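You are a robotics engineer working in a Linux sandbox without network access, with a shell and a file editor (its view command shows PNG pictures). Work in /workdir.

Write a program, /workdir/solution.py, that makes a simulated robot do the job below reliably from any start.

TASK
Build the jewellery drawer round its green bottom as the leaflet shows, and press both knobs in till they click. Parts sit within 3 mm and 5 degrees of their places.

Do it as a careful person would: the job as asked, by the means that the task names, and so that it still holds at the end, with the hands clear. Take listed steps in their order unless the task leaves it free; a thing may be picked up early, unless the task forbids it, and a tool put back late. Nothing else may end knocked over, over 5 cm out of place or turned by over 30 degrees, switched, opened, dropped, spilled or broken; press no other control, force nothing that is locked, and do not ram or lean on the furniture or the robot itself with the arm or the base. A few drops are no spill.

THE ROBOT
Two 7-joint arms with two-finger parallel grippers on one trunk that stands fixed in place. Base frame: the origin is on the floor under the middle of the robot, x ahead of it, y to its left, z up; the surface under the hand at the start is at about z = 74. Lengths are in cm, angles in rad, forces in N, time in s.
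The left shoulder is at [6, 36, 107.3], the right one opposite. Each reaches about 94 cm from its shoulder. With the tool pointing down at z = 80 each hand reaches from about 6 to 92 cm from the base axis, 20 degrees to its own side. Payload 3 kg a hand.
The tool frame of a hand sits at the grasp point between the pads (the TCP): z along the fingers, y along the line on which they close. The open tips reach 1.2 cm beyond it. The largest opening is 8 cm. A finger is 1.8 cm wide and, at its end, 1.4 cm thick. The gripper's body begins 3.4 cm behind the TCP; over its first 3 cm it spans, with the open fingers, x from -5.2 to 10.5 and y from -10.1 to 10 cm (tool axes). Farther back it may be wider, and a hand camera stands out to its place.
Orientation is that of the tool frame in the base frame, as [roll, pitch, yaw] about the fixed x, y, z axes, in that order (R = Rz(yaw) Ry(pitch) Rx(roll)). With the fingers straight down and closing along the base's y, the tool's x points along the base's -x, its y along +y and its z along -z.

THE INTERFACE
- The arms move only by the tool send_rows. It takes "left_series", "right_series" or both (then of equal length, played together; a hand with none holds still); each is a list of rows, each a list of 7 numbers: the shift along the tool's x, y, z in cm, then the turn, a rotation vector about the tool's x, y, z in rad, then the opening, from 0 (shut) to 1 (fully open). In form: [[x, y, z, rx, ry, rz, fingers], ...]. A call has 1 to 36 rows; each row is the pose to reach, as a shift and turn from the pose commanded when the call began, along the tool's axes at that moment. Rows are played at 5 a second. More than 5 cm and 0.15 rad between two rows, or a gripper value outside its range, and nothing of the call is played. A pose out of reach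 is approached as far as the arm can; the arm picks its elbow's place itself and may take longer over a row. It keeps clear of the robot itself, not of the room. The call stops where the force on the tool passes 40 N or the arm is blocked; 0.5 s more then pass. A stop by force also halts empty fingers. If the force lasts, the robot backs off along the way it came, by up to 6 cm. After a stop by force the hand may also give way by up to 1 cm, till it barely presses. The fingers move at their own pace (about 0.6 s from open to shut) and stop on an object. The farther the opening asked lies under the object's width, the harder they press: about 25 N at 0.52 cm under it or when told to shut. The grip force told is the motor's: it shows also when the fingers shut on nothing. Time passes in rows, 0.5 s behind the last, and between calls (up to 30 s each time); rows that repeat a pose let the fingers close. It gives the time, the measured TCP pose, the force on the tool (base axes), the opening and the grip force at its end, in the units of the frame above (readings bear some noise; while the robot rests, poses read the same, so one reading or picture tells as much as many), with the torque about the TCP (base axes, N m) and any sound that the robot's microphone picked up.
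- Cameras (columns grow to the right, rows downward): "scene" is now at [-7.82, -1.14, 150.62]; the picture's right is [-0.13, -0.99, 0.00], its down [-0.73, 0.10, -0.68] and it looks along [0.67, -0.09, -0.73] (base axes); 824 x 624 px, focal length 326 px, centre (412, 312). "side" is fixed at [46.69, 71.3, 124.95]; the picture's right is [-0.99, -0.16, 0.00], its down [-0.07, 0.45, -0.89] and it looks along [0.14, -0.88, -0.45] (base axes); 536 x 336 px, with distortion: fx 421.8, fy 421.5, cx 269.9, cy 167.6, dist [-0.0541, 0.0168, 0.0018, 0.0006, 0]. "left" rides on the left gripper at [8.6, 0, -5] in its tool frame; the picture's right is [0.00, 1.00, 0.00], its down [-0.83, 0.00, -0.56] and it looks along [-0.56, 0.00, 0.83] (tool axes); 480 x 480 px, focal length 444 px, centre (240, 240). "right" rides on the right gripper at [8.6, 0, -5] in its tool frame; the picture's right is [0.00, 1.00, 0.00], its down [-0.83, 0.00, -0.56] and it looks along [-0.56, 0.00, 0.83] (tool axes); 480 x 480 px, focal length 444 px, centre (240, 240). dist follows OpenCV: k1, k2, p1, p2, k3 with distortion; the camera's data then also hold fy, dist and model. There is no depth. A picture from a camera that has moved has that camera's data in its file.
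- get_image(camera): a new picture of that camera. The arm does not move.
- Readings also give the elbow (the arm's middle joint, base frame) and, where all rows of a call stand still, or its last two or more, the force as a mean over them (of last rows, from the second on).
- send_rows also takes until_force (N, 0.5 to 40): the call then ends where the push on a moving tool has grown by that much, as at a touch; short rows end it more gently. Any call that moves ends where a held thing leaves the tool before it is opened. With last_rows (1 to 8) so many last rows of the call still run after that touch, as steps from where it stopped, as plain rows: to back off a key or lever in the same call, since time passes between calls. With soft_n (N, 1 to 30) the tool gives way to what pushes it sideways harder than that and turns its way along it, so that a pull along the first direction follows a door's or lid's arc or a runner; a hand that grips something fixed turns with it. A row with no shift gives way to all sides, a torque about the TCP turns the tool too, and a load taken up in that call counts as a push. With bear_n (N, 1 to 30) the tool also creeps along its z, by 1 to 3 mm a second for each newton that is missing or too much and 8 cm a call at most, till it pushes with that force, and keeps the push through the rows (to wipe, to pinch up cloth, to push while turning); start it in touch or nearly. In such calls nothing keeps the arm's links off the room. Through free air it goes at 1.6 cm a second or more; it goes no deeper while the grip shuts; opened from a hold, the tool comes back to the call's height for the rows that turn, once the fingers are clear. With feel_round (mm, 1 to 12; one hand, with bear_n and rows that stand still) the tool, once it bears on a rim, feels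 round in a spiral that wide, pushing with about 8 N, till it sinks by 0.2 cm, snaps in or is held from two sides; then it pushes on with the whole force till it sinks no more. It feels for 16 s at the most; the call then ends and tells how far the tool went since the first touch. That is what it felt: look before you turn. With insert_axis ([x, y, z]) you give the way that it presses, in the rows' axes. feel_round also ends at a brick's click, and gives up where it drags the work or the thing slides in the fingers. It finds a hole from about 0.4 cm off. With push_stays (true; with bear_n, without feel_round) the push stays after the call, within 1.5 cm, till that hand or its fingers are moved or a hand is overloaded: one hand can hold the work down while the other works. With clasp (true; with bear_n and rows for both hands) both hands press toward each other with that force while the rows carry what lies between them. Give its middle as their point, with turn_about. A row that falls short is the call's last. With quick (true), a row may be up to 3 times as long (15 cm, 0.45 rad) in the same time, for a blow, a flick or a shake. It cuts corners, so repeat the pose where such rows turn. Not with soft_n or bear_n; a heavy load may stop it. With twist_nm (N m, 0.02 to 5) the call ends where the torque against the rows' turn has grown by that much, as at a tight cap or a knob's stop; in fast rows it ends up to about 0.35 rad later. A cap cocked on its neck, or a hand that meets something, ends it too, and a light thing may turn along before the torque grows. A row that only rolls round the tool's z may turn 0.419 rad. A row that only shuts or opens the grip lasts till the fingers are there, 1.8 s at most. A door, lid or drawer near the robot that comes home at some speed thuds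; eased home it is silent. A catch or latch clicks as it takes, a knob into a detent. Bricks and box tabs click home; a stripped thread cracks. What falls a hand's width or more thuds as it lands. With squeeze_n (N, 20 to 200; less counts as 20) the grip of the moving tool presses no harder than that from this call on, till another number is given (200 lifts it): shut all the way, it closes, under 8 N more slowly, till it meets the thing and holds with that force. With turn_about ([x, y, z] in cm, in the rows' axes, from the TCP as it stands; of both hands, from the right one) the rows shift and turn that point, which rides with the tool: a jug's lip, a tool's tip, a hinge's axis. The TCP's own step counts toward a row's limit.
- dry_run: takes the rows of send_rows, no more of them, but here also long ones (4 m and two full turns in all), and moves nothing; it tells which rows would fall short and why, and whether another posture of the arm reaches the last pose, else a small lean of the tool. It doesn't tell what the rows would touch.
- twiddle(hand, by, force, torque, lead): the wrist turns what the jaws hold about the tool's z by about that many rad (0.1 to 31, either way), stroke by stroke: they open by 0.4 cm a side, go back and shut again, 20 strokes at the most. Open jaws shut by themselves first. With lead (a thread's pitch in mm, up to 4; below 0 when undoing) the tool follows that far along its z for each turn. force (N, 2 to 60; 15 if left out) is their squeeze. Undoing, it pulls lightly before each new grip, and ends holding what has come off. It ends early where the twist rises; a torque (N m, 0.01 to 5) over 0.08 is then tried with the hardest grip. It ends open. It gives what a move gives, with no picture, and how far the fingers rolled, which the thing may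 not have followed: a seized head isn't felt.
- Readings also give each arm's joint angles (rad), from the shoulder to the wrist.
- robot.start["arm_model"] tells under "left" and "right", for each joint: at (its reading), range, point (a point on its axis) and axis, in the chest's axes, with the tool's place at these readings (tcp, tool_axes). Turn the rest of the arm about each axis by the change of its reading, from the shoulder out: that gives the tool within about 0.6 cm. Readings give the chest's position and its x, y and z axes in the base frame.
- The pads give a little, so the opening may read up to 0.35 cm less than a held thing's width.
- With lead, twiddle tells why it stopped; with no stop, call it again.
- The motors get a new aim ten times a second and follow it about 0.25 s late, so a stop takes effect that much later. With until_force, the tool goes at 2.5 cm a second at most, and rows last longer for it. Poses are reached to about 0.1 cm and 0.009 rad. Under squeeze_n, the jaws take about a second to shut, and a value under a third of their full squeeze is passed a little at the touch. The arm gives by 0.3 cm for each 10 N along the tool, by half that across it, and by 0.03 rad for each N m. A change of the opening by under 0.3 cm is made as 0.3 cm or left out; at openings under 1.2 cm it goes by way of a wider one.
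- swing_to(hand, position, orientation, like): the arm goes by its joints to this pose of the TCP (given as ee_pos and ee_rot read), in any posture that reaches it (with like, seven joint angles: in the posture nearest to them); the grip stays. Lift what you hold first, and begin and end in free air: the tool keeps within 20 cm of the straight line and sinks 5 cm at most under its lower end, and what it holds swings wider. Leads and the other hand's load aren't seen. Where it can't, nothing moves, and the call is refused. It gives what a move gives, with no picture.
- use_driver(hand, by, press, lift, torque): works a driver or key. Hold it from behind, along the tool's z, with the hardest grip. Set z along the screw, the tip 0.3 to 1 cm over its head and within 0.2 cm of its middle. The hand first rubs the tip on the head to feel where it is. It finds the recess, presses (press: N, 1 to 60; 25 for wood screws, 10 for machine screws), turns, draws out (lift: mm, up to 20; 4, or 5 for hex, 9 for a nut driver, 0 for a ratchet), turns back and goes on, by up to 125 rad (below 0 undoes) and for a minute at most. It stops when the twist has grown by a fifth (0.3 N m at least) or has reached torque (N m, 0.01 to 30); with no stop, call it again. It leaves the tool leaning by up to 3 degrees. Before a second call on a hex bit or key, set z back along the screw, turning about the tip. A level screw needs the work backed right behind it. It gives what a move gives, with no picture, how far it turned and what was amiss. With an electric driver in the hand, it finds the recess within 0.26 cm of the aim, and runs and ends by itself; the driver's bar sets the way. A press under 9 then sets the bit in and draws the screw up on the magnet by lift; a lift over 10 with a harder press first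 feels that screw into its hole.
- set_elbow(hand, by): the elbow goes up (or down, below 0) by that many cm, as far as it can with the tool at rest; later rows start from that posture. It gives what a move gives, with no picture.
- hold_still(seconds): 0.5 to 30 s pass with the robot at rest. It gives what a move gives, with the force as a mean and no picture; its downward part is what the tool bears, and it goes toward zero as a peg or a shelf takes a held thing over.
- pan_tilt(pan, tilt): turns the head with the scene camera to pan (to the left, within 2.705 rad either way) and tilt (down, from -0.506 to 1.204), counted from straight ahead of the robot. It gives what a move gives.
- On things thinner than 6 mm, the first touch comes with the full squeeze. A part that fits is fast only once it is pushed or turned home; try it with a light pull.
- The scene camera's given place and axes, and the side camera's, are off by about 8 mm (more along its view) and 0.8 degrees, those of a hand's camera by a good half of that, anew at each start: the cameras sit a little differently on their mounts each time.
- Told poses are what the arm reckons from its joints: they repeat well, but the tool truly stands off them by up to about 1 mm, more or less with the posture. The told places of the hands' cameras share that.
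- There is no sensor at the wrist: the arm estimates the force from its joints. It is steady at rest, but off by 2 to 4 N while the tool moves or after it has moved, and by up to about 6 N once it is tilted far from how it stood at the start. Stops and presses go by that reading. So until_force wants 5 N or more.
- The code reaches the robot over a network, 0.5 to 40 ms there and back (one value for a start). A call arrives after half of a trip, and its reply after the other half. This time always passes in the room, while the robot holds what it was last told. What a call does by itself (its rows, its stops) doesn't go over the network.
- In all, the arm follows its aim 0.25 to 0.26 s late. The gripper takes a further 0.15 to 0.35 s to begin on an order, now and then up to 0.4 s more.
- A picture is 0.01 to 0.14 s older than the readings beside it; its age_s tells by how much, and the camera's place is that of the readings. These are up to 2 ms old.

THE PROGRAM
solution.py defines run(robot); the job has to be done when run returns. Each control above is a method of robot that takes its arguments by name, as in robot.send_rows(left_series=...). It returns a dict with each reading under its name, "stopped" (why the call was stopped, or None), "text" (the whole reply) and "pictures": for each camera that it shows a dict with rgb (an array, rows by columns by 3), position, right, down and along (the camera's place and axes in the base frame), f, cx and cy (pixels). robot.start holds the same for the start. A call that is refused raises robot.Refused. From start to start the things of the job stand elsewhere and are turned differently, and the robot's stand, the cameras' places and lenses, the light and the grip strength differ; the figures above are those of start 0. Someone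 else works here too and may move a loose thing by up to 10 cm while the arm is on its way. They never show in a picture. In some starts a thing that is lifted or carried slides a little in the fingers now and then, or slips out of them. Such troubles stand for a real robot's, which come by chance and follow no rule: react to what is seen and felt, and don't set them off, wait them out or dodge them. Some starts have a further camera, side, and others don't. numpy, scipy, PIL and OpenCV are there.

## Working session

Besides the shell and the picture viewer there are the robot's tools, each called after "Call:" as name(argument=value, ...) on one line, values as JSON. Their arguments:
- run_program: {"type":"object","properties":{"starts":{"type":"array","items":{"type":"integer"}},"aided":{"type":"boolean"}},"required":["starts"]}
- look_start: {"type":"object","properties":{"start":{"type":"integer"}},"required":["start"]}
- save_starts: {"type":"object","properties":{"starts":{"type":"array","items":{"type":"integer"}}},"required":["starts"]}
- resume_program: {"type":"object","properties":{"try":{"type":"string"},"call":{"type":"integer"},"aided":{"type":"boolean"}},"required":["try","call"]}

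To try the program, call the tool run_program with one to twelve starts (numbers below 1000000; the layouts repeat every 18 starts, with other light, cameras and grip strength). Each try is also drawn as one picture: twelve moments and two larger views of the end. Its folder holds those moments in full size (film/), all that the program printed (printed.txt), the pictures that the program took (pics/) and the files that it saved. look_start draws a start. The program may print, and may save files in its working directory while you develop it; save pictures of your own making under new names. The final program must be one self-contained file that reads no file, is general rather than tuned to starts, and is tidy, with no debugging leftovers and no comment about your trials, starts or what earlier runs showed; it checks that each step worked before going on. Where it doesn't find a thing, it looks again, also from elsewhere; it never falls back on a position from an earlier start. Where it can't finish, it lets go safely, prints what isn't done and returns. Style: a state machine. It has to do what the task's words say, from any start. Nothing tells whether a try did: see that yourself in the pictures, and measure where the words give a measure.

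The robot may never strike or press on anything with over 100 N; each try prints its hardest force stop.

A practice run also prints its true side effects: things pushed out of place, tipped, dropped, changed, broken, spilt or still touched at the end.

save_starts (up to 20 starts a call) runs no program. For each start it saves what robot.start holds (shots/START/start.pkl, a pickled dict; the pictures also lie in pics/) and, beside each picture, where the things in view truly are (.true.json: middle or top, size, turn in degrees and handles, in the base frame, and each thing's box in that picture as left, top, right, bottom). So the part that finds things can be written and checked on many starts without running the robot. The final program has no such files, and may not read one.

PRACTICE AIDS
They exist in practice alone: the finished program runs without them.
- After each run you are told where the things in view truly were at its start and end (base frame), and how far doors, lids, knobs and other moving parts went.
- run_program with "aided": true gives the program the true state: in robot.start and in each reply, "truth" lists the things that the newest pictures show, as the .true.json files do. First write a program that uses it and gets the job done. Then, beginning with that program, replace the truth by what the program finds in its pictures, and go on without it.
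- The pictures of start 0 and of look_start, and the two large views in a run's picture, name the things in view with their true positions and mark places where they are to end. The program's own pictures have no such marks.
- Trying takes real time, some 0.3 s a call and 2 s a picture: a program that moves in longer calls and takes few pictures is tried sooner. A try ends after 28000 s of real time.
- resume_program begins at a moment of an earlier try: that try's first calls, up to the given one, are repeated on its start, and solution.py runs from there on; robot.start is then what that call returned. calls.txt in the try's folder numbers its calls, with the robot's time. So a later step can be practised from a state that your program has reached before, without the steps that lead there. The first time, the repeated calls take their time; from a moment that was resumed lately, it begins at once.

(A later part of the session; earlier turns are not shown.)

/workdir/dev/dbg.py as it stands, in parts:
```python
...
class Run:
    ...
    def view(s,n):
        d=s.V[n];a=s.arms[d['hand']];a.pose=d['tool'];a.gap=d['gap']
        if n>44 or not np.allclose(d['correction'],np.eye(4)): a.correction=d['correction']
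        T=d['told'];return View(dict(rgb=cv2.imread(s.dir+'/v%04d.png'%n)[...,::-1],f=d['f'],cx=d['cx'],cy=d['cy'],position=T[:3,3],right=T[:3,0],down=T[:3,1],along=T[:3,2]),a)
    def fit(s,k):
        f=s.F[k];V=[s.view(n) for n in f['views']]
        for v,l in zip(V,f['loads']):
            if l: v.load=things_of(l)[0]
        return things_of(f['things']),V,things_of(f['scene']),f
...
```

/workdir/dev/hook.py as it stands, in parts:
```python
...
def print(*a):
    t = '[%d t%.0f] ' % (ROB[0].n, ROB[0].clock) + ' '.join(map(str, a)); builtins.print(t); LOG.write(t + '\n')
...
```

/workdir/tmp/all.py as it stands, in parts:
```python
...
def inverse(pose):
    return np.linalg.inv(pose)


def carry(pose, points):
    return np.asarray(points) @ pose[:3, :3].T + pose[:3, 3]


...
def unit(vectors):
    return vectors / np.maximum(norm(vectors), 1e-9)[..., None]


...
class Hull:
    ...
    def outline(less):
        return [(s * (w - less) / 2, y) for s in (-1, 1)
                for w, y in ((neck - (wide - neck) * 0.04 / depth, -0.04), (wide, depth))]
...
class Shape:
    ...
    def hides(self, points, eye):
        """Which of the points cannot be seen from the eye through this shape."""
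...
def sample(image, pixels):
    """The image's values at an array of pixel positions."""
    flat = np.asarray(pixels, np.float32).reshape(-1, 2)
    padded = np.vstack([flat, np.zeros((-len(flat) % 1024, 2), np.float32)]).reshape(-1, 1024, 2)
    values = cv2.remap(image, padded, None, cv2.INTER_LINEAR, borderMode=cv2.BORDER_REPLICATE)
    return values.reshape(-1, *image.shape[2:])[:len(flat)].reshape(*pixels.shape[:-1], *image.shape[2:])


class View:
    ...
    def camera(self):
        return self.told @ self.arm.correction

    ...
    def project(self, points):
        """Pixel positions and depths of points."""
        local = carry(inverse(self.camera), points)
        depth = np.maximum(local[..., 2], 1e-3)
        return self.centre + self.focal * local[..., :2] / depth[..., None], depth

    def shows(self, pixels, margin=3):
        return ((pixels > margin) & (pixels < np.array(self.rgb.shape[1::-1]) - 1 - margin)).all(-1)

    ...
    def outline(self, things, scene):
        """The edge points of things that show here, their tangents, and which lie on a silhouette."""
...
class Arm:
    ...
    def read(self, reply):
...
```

```bash
cd /workdir && export OMP_NUM_THREADS=1 OPENBLAS_NUM_THREADS=1; cat > tmp/q.py <<'E'
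exec(open('/workdir/dev/dbg.py').read())
R=Run('015_start33');print(R.V[549]['tool'])
import collections
S=collections.defaultdict(list)
for pre in ('015_start0','015_start19','015_start24','015_start33','015_start29','011'):
    R=Run(pre)
    for n in (4,6,8,10,25,27,29,31): 
        if n in R.V: R.view(n).hues
    for k in range(0,len(R.F),2):
        T,V,Sc,f=R.fit(k)
        if pre=='015_start0' and k>96: break
        v=V[-1]
        for t in T:
            P,Tg,r=v.outline([t],Sc+T)
            if len(P)<5: continue
            px=v.project(P)[0];al=unit(v.project(P+.01*Tg)[0]-px);ac=al[:,::-1]*[1,-1]
            eye=v.camera[:3,3]
            for sg in (-1,1):
                q=px+sg*3.5*ac
                ray=np.c_[(q-v.centre)/v.focal,np.ones(len(q))]@v.camera[:3,:3].T
                far=eye+ray*80;b=inverse(t.pose)
                ins=t.shape.hides(carry(b,far),carry(b,eye))&v.shows(q)
                h=sample(v.hues,q[ins]) if ins.any() else np.zeros((0,3))
                S[(t.shape.colour if t.kind not in('bottom','pillow') else t.kind,pre[4:]+v.arm.name[0])].append(h)
for k in sorted(S):
    h=np.vstack(S[k]);print(k,len(h),*[np.percentile(h[:,i],[3,15,50,85,97]).round(2) for i in range(3)])
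E
python3 tmp/q.py
```

```text
[[  0.56   -0.002   0.829  61.46 ]
 [  0.003  -1.     -0.004 -38.35 ]
 [  0.829   0.005  -0.559  82.17 ]
 [  0.      0.      0.      1.   ]]
('black', 'start24r') 3302 [0.14 0.27 0.33 0.41 0.48] [-0.3  -0.22 -0.05 -0.01  0.02] [-2.69 -2.18 -1.26 -0.72 -0.32]
('black', 'start29l') 1281 [0.08 0.2  0.27 0.34 0.48] [-0.18 -0.09 -0.01  0.02  0.08] [-2.47 -2.16 -1.47 -0.68 -0.2 ]
('black', 'start33l') 513 [0.   0.13 0.3  0.37 0.42] [-0.2  -0.11 -0.04  0.01  0.06] [-2.38 -2.1  -1.61 -1.17 -0.81]
('black', 'start33r') 319 [0.12 0.25 0.3  0.33 0.37] [-0.11 -0.05 -0.03 -0.    0.01] [-2.   -1.76 -1.02 -0.42  0.55]
('bottom', 'l') 6326 [-0.13 -0.05  0.36  0.44  0.53] [-0.28 -0.26 -0.15 -0.07  0.02] [-1.04 -0.59 -0.11  0.47  0.59]
('bottom', 'r') 876 [-0.07 -0.02  0.39  0.49  0.55] [-0.28 -0.24 -0.2  -0.1  -0.07] [-1.41 -0.98 -0.6  -0.33 -0.03]
('bottom', 'start0l') 1530 [-0.1  -0.03  0.38  0.42  0.43] [-0.28 -0.26 -0.16 -0.08 -0.04] [-0.41 -0.29  0.17  0.54  0.6 ]
('bottom', 'start0r') 8784 [-0.11 -0.06  0.4   0.42  0.44] [-0.28 -0.27 -0.24 -0.15 -0.1 ] [-0.71 -0.45  0.15  0.33  0.41]
('bottom', 'start19l') 2902 [-0.13 -0.06  0.36  0.41  0.42] [-0.28 -0.27 -0.21 -0.14 -0.07] [-0.98 -0.53 -0.26  0.35  0.42]
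('bottom', 'start19r') 2773 [-0.15 -0.1   0.37  0.42  0.45] [-0.29 -0.27 -0.21 -0.14 -0.1 ] [-0.63 -0.42  0.21  0.36  0.46]
('bottom', 'start24l') 3256 [-0.12 -0.06  0.37  0.42  0.61] [-0.3  -0.26 -0.2  -0.12 -0.01] [-1.14 -0.71 -0.2   0.37  0.52]
('bottom', 'start24r') 7689 [-0.11 -0.05  0.4   0.44  0.5 ] [-0.29 -0.27 -0.22 -0.13 -0.09] [-1.32 -0.95 -0.39  0.32  0.38]
('bottom', 'start33l') 3683 [-0.1  -0.05  0.35  0.42  0.56] [-0.28 -0.25 -0.17 -0.08  0.01] [-0.99 -0.57 -0.11  0.4   0.62]
('bottom', 'start33r') 3762 [-0.05 -0.    0.35  0.45  0.55] [-0.3  -0.27 -0.2  -0.12 -0.09] [-1.36 -1.08 -0.76 -0.24  0.33]
('brown', 'l') 6866 [0.35 0.47 0.54 0.6  0.66] [-0.29 -0.23 -0.18 -0.11 -0.06] [-1.51 -0.72 -0.16  0.23  0.69]
('brown', 'r') 1364 [0.36 0.48 0.54 0.58 0.65] [-0.35 -0.25 -0.2  -0.15 -0.1 ] [-0.8  -0.54  0.03  0.17  0.86]
('brown', 'start0l') 211 [0.39 0.44 0.53 0.62 0.71] [-0.34 -0.21 -0.14 -0.1  -0.07] [-2.06 -1.22 -0.54 -0.2   0.03]
('brown', 'start0r') 2958 [0.4  0.49 0.57 0.63 0.68] [-0.35 -0.31 -0.22 -0.17 -0.09] [-1.63 -0.86 -0.45 -0.06  0.09]
('brown', 'start19l') 1272 [0.38 0.45 0.54 0.58 0.69] [-0.33 -0.22 -0.19 -0.15 -0.1 ] [-1.92 -1.15 -0.13 -0.01  0.07]
('brown', 'start19r') 1411 [0.39 0.48 0.54 0.6  0.72] [-0.32 -0.23 -0.18 -0.12 -0.06] [-1.86 -0.91 -0.12 -0.01  0.13]
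('brown', 'start24l') 2580 [0.38 0.45 0.53 0.64 0.69] [-0.34 -0.25 -0.18 -0.14 -0.05] [-1.61 -0.93 -0.33  0.04  0.59]
('brown', 'start24r') 5242 [0.39 0.47 0.55 0.62 0.72] [-0.37 -0.28 -0.2  -0.16 -0.11] [-1.77 -1.04 -0.22  0.05  0.5 ]
('brown', 'start33l') 2774 [0.37 0.51 0.56 0.62 0.68] [-0.33 -0.25 -0.17 -0.08 -0.03] [-1.63 -0.79 -0.12  0.29  0.56]
('brown', 'start33r') 5043 [0.29 0.44 0.53 0.59 0.66] [-0.33 -0.26 -0.19 -0.14 -0.1 ] [-1.5  -0.91 -0.34  0.03  0.51]
('orange', 'l') 3058 [0.51 0.61 0.66 0.72 0.78] [-0.52 -0.43 -0.37 -0.26 -0.13] [-0.83 -0.37  0.29  0.61  0.89]
('orange', 'r') 1630 [0.51 0.62 0.65 0.68 0.72] [-0.45 -0.42 -0.38 -0.34 -0.21] [-0.64 -0.39  0.22  0.39  0.46]
('orange', 'start0r') 1084 [0.58 0.64 0.68 0.71 0.74] [-0.49 -0.44 -0.41 -0.35 -0.27] [-0.64 -0.36  0.01  0.23  0.56]
('orange', 'start24l') 1835 [0.49 0.59 0.66 0.72 0.74] [-0.51 -0.45 -0.34 -0.24 -0.13] [-1.03 -0.59  0.17  0.62  0.83]
('orange', 'start24r') 4332 [0.48 0.59 0.66 0.71 0.76] [-0.53 -0.45 -0.36 -0.29 -0.17] [-1.19 -0.81 -0.03  0.19  0.61]
('orange', 'start33l') 2433 [0.54 0.59 0.64 0.69 0.73] [-0.43 -0.38 -0.31 -0.22 -0.13] [-0.7  -0.41  0.27  0.73  0.87]
('orange', 'start33r') 4176 [0.52 0.59 0.64 0.7  0.76] [-0.5  -0.42 -0.37 -0.31 -0.2 ] [-1.16 -0.74 -0.    0.28  0.61]
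('pillow', 'r') 1267 [0.35 0.36 0.39 0.47 0.51] [-0.28 -0.22 -0.19  0.02  0.14] [-0.36  0.11  0.53  1.06  1.29]
('pillow', 'start24r') 2495 [0.34 0.38 0.4  0.53 0.75] [-0.3  -0.24 -0.19  0.    0.05] [-1.02 -0.45 -0.06  0.32  0.62]
('pillow', 'start33r') 3005 [0.35 0.37 0.39 0.47 0.62] [-0.23 -0.22 -0.2   0.02  0.05] [-0.7  -0.26  0.12  0.44  0.55]
('red', 'l') 1251 [0.4  0.43 0.6  0.85 0.93] [-0.12  0.02  0.05  0.08  0.1 ] [-0.88 -0.43 -0.1   0.2   0.51]
('red', 'r') 1163 [0.45 0.52 0.68 0.91 1.03] [-0.24  0.02  0.07  0.13  0.18] [-0.87 -0.54 -0.08  0.21  0.57]
('red', 'start24r') 3164 [0.39 0.48 0.69 0.89 1.  ] [-0.34 -0.01  0.04  0.07  0.1 ] [-1.1  -0.8  -0.22  0.09  0.66]
('red', 'start33r') 3182 [0.22 0.47 0.69 0.88 1.04] [-0.32  0.02  0.04  0.07  0.1 ] [-1.14 -0.68 -0.21  0.1   0.42]
('tan', 'start24r') 440 [0.33 0.37 0.4  0.43 0.51] [-0.4  -0.31 -0.27 -0.21 -0.12] [-0.85 -0.37  0.24  0.86  0.98]
('wood', 'l') 9142 [0.32 0.35 0.41 0.47 0.57] [-0.33 -0.28 -0.21 -0.16 -0.08] [-0.77 -0.25  0.27  0.91  1.22]
('wood', 'r') 3328 [0.34 0.35 0.37 0.44 0.53] [-0.3  -0.25 -0.21 -0.18 -0.15] [-0.42 -0.04  0.55  0.86  0.93]
('wood', 'start0l') 1366 [0.39 0.4  0.43 0.48 0.54] [-0.34 -0.27 -0.21 -0.15 -0.12] [-0.84 -0.18  0.27  0.83  0.89]
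('wood', 'start0r') 3029 [0.32 0.38 0.42 0.45 0.5 ] [-0.33 -0.29 -0.24 -0.2  -0.15] [-0.89 -0.36  0.13  0.68  1.01]
('wood', 'start19l') 3904 [0.35 0.37 0.4  0.44 0.48] [-0.31 -0.28 -0.24 -0.19 -0.16] [-0.76 -0.37  0.25  0.74  0.81]
('wood', 'start19r') 1350 [0.33 0.36 0.38 0.44 0.47] [-0.31 -0.27 -0.22 -0.19 -0.15] [-0.29  0.05  0.31  0.67  0.93]
('wood', 'start24l') 5678 [0.34 0.38 0.41 0.46 0.52] [-0.34 -0.3  -0.25 -0.2  -0.12] [-0.72 -0.33  0.13  0.67  0.79]
('wood', 'start24r') 16462 [0.34 0.37 0.4  0.47 0.57] [-0.33 -0.29 -0.23 -0.19 -0.15] [-0.95 -0.34  0.33  0.67  0.82]
('wood', 'start33l') 2899 [0.33 0.36 0.4  0.47 0.57] [-0.32 -0.26 -0.21 -0.14 -0.09] [-0.73 -0.21  0.41  0.78  1.07]
('wood', 'start33r') 10639 [0.22 0.26 0.38 0.45 0.54] [-0.34 -0.28 -0.22 -0.16 -0.09] [-0.89 -0.38  0.33  0.69  0.79]
```

```bash
cd /workdir && export OMP_NUM_THREADS=1 OPENBLAS_NUM_THREADS=1; awk '/== pick #3[56][0-9] \(.roll/,/#385 /' runs/015_start33/log.txt | cut -c1-170 | head -40; cat > tmp/q.py <<'E'
exec(open('/workdir/dev/dbg.py').read())
R=Run('015_start33')
for n in sorted(R.V):
    if 355<n<385: print(n,[(t['centre'],t['yaw'],t['tilt']) for t in R.V[n]['truth'] if t['name']=='ring roll'])
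E
python3 tmp/q.py; awk '/== make_room #44/,/#62 /' runs/015_start19/log.txt | cut -c1-170 | head -30;  sed -n 20,48p runs/015_start19/log.txt | cut -c1-170
```

```text
== pick #361 ('roll', 'right', None, 'lean 0.72', 8)
  #362 t540 send_ r n15  p[ 85.52 -49.67  84.19] F[-2.5 -0.8 -0.2] gap7.99  
  fit156 ['roll'] views [363] sup 0.89 n 138 shift [ 0.04 -0.05  0.06] turn [0.    0.    0.008]
  #364 t542 send_ r n8  p[ 88.13 -46.84  79.87] F[-3.5 -0.7  0.3] gap7.99  
  fit157 ['roll'] views [363, 365] sup 0.86 n 273 shift [-0.   -0.01  0.01] turn [ 0.     0.    -0.004]
  #366 t543 send_ r n3  p[ 88.62 -46.39  79.23] F[-3.6 -0.2  0.3] gap7.99  
  #367 t544 send_ r n2  p[ 88.74 -46.4   79.2 ] F[-3.9  0.   0.7] gap7.99  
  #368 t546 send_ r n9 {'until_force': 8} p[ 89.7  -45.32  77.54] F[-3.3 -0.9  0.5] gap7.99  
  #369 t550 send_ r n6 {'squeeze_n': 25} p[ 89.72 -45.39  77.58] F[-3.6 -0.8  2.7] gap0.07  
  #370 t552 send_ r n6  p[ 89.75 -45.39  77.53] F[-1.9 -0.2  0.2] gap7.99  
[370 t552] pick: the fingers closed to 0.1 cm, not on the roll
== search #370 
  #371 t554 send_ r n5  p[ 89.67 -45.42  83.7 ] F[-3.1  0.2  0.2] gap7.99  
  #372 t559 send_ r n23  p[ 88.23 -42.77 101.2 ] F[-1.   0.9 -0.5] gap7.99  
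  #374 t563 send_ r n17  p[ 81.47 -54.49  98.06] F[-1.1  0.6 -0.5] gap7.99  
[375 t563] found the roll again
== plan #375 
== pick #375 ('roll', 'right', None, 'lean 0.62', 4.2)
  #376 t569 send_ r n22  p[ 86.85 -45.67  84.35] F[-2.8  0.2  0.2] gap7.99  
  fit158 ['roll'] views [377] sup 0.88 n 104 shift [ 0.02 -0.07 -0.08] turn [-0.     0.    -0.004]
  #378 t571 send_ r n8  p[ 90.27 -45.62  79.59] F[-1.3  0.8 -0.1] gap4.25  
  fit159 ['roll'] views [377, 379] sup 0.83 n 208 shift [ 0.01 -0.01 -0.04] turn [-0.     0.     0.001]
  #380 t572 send_ r n3  p[ 90.8  -45.59  78.74] F[-2.1  0.5 -0.3] gap4.25  
  #381 t574 send_ r n9 {'until_force': 8} p[ 92.12 -45.57  76.94] F[-2.5 -0.1  0.6] gap4.25  
  #382 t577 send_ r n6 {'squeeze_n': 25} p[ 92.13 -45.58  76.96] F[-2.4  0.2  0.3] gap1.70  
  fit160 ['roll'] views [383] sup 0.25 n 65 shift [ 0.02 -0.    0.01] turn [0. 0. 0.]
  fit161 ['roll'] views [383] sup 0.27 n 66 shift [ 0.07 -0.01  0.01] turn [0.004 0.045 0.004]
  fit162 ['roll'] views [383] sup 0.26 n 52 shift [ 0.16 -0.07  0.69] turn [0.004 0.046 0.004]
  #384 t578 send_ r n4  p[ 92.14 -45.55  78.13] F[-0.8  1.2 -2. ] gap1.70  
== place #384 
  #385 t580 send_ r n4  p[ 92.08 -45.61  83.73] F[-1.2  0.4  0.2] gap1.70  
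359 [([62.8, -3.5, 75.9], 88.0, 0), ([64.6, -3.5, 75.9], 88.0, 0), ([90.3, -44.8, 75.4], 151.0, 0)]
361 [([62.8, -3.5, 75.9], 88.0, 0), ([64.6, -3.5, 75.9], 88.0, 0), ([90.3, -44.8, 75.4], 151.0, 0)]
363 [([62.8, -3.5, 75.9], 88.0, 0), ([64.6, -3.5, 75.9], 88.0, 0), ([90.3, -44.8, 75.4], 151.0, 0)]
365 [([62.8, -3.5, 75.9], 88.0, 0), ([64.6, -3.5, 75.9], 88.0, 0), ([90.3, -44.8, 75.4], 151.0, 0)]
373 [([62.8, -3.5, 75.9], 88.0, 0), ([64.6, -3.5, 75.9], 88.0, 0), ([92.9, -45.5, 75.4], 158.0, 0)]
375 [([62.8, -3.5, 75.9], 88.0, 0), ([64.6, -3.5, 75.9], 88.0, 0), ([92.9, -45.5, 75.4], 158.0, 0)]
377 [([62.8, -3.5, 75.9], 88.0, 0), ([64.6, -3.5, 75.9], 88.0, 0), ([92.9, -45.5, 75.4], 158.0, 0)]
379 [([62.8, -3.5, 75.9], 88.0, 0), ([64.6, -3.5, 75.9], 88.0, 0), ([92.9, -45.5, 75.4], 158.0, 0)]
383 [([62.8, -3.5, 75.9], 88.0, 0), ([64.6, -3.5, 75.9], 88.0, 0), ([93.0, -45.5, 75.4], 174.0, 0)]
== make_room #44 
== slide_bottom #44 
  #45 t88 send_ l n14  p[69.28  6.9  95.36] F[-0.5 -0.4 -0.5] gap7.99  
  fit0 ['bottom'] views [46] sup 0.98 n 532 shift [0.09 0.05 0.09] turn [-0.     0.    -0.001]
  #47 t90 send_ l n5  p[66.62  5.37 83.76] F[-0.4  0.4  1.3] gap2.96  
  #48 t92 send_ l n8  p[66.64  5.32 76.91] F[-1.6  0.5  0.8] gap2.96  
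  #49 t94 send_ l n10 {'until_force': 6} p[66.66  5.32 75.75] F[-0.6  1.3  2.3] gap2.96 stopped in row 8 (left hand): TOUCH 
  #50 t96 send_ l n3  p[66.69  5.3  75.74] F[-2.7  2.7  7.7] gap2.92  
  #51 t97 send_ l n7  p[64.65  4.19 75.75] F[-0.6  1.8  6.3] gap2.92  
  #52 t99 send_ l n5  p[64.56  4.28 76.88] F[ 0.6  0.4 -0.1] gap2.96  
  #53 t100 send_ l n5  p[64.53  4.31 83.75] F[-0.9  0.2 -1.2] gap7.99  
  #54 t102 send_ l n7  p[67.37  5.82 95.45] F[-0.8 -1.  -0.1] gap7.99  
  fit1 ['bottom'] views [55] sup 0.41 n 353 shift [-1.73  1.42 -0.04] turn [-0.     0.    -0.005]
[55 t102] slide_bottom: the bottom is not where it was
== search #55 
  #56 t104 send_ l n4  p[ 67.11   5.7  101.23] F[-0.6 -0.4 -0.3] gap7.99  
  #58 t107 send_ l n12  p[ 60.19   7.12 100.84] F[-0.1  0.   0.7] gap7.99  
  #60 t110 send_ l n12  p[53.1  -1.68 98.08] F[0.2 1.7 1.4] gap7.99  
[61 t110] found the bottom again
== make_room #61 
== pick #61 ('cover', 'right', None, 'lean 0.00', 8.0)
  #62 t115 send_ l n16  p[ 51.85  50.   105.94] F[-0.2 -0.7  1.2] gap7.99  
  #34 t42 send_ r n6  p[ 49.19 -10.17 104.55] F[ 0.2  0.3 -2. ] gap7.99  
  #36 t46 send_ r n13  p[ 55.54 -10.2  106.22] F[-0.9 -0.3 -0.3] gap7.99  
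  #38 t48 send_ r n12  p[ 73.81 -13.84 106.78] F[-0.5  0.6 -0.4] gap7.99  
  #40 t53 send_ r n18  p[ 59.9  -23.45 106.09] F[ 0.3  0.5 -0.8] gap7.99  
  #42 t56 send_ r n16  p[ 62.74 -23.28 106.8 ] F[ 0.4  2.  -0.1] gap7.99  
  #44 t59 send_ r n10  p[ 51.96 -50.03 106.03] F[ 0.1  0.3 -0.2] gap7.99  
== make_room #44 
== slide_bottom #44 
  #45 t88 send_ l n14  p[69.28  6.9  95.36] F[-0.5 -0.4 -0.5] gap7.99  
  fit0 ['bottom'] views [46] sup 0.98 n 532 shift [0.09 0.05 0.09] turn [-0.     0.    -0.001]
  #47 t90 send_ l n5  p[66.62  5.37 83.76] F[-0.4  0.4  1.3] gap2.96  
  #48 t92 send_ l n8  p[66.64  5.32 76.91] F[-1.6  0.5  0.8] gap2.96  
  #49 t94 send_ l n10 {'until_force': 6} p[66.66  5.32 75.75] F[-0.6  1.3  2.3] gap2.96 stopped in row 8 (left hand): TOUCH 
  #50 t96 send_ l n3  p[66.69  5.3  75.74] F[-2.7  2.7  7.7] gap2.92  
  #51 t97 send_ l n7  p[64.65  4.19 75.75] F[-0.6  1.8  6.3] gap2.92  
  #52 t99 send_ l n5  p[64.56  4.28 76.88] F[ 0.6  0.4 -0.1] gap2.96  
  #53 t100 send_ l n5  p[64.53  4.31 83.75] F[-0.9  0.2 -1.2] gap7.99  
  #54 t102 send_ l n7  p[67.37  5.82 95.45] F[-0.8 -1.  -0.1] gap7.99  
  fit1 ['bottom'] views [55] sup 0.41 n 353 shift [-1.73  1.42 -0.04] turn [-0.     0.    -0.005]
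[55 t102] slide_bottom: the bottom is not where it was
== search #55 
  #56 t104 send_ l n4  p[ 67.11   5.7  101.23] F[-0.6 -0.4 -0.3] gap7.99  
  #58 t107 send_ l n12  p[ 60.19   7.12 100.84] F[-0.1  0.   0.7] gap7.99  
  #60 t110 send_ l n12  p[53.1  -1.68 98.08] F[0.2 1.7 1.4] gap7.99  
[61 t110] found the bottom again
== make_room #61 
== pick #61 ('cover', 'right', None, 'lean 0.00', 8.0)
  #62 t115 send_ l n16  p[ 51.85  50.   105.94] F[-0.2 -0.7  1.2] gap7.99  
  #63 t118 send_ r n14  p[ 69.87 -11.76  84.65] F[ 0.7  0.3 -0.2] gap7.99  
```

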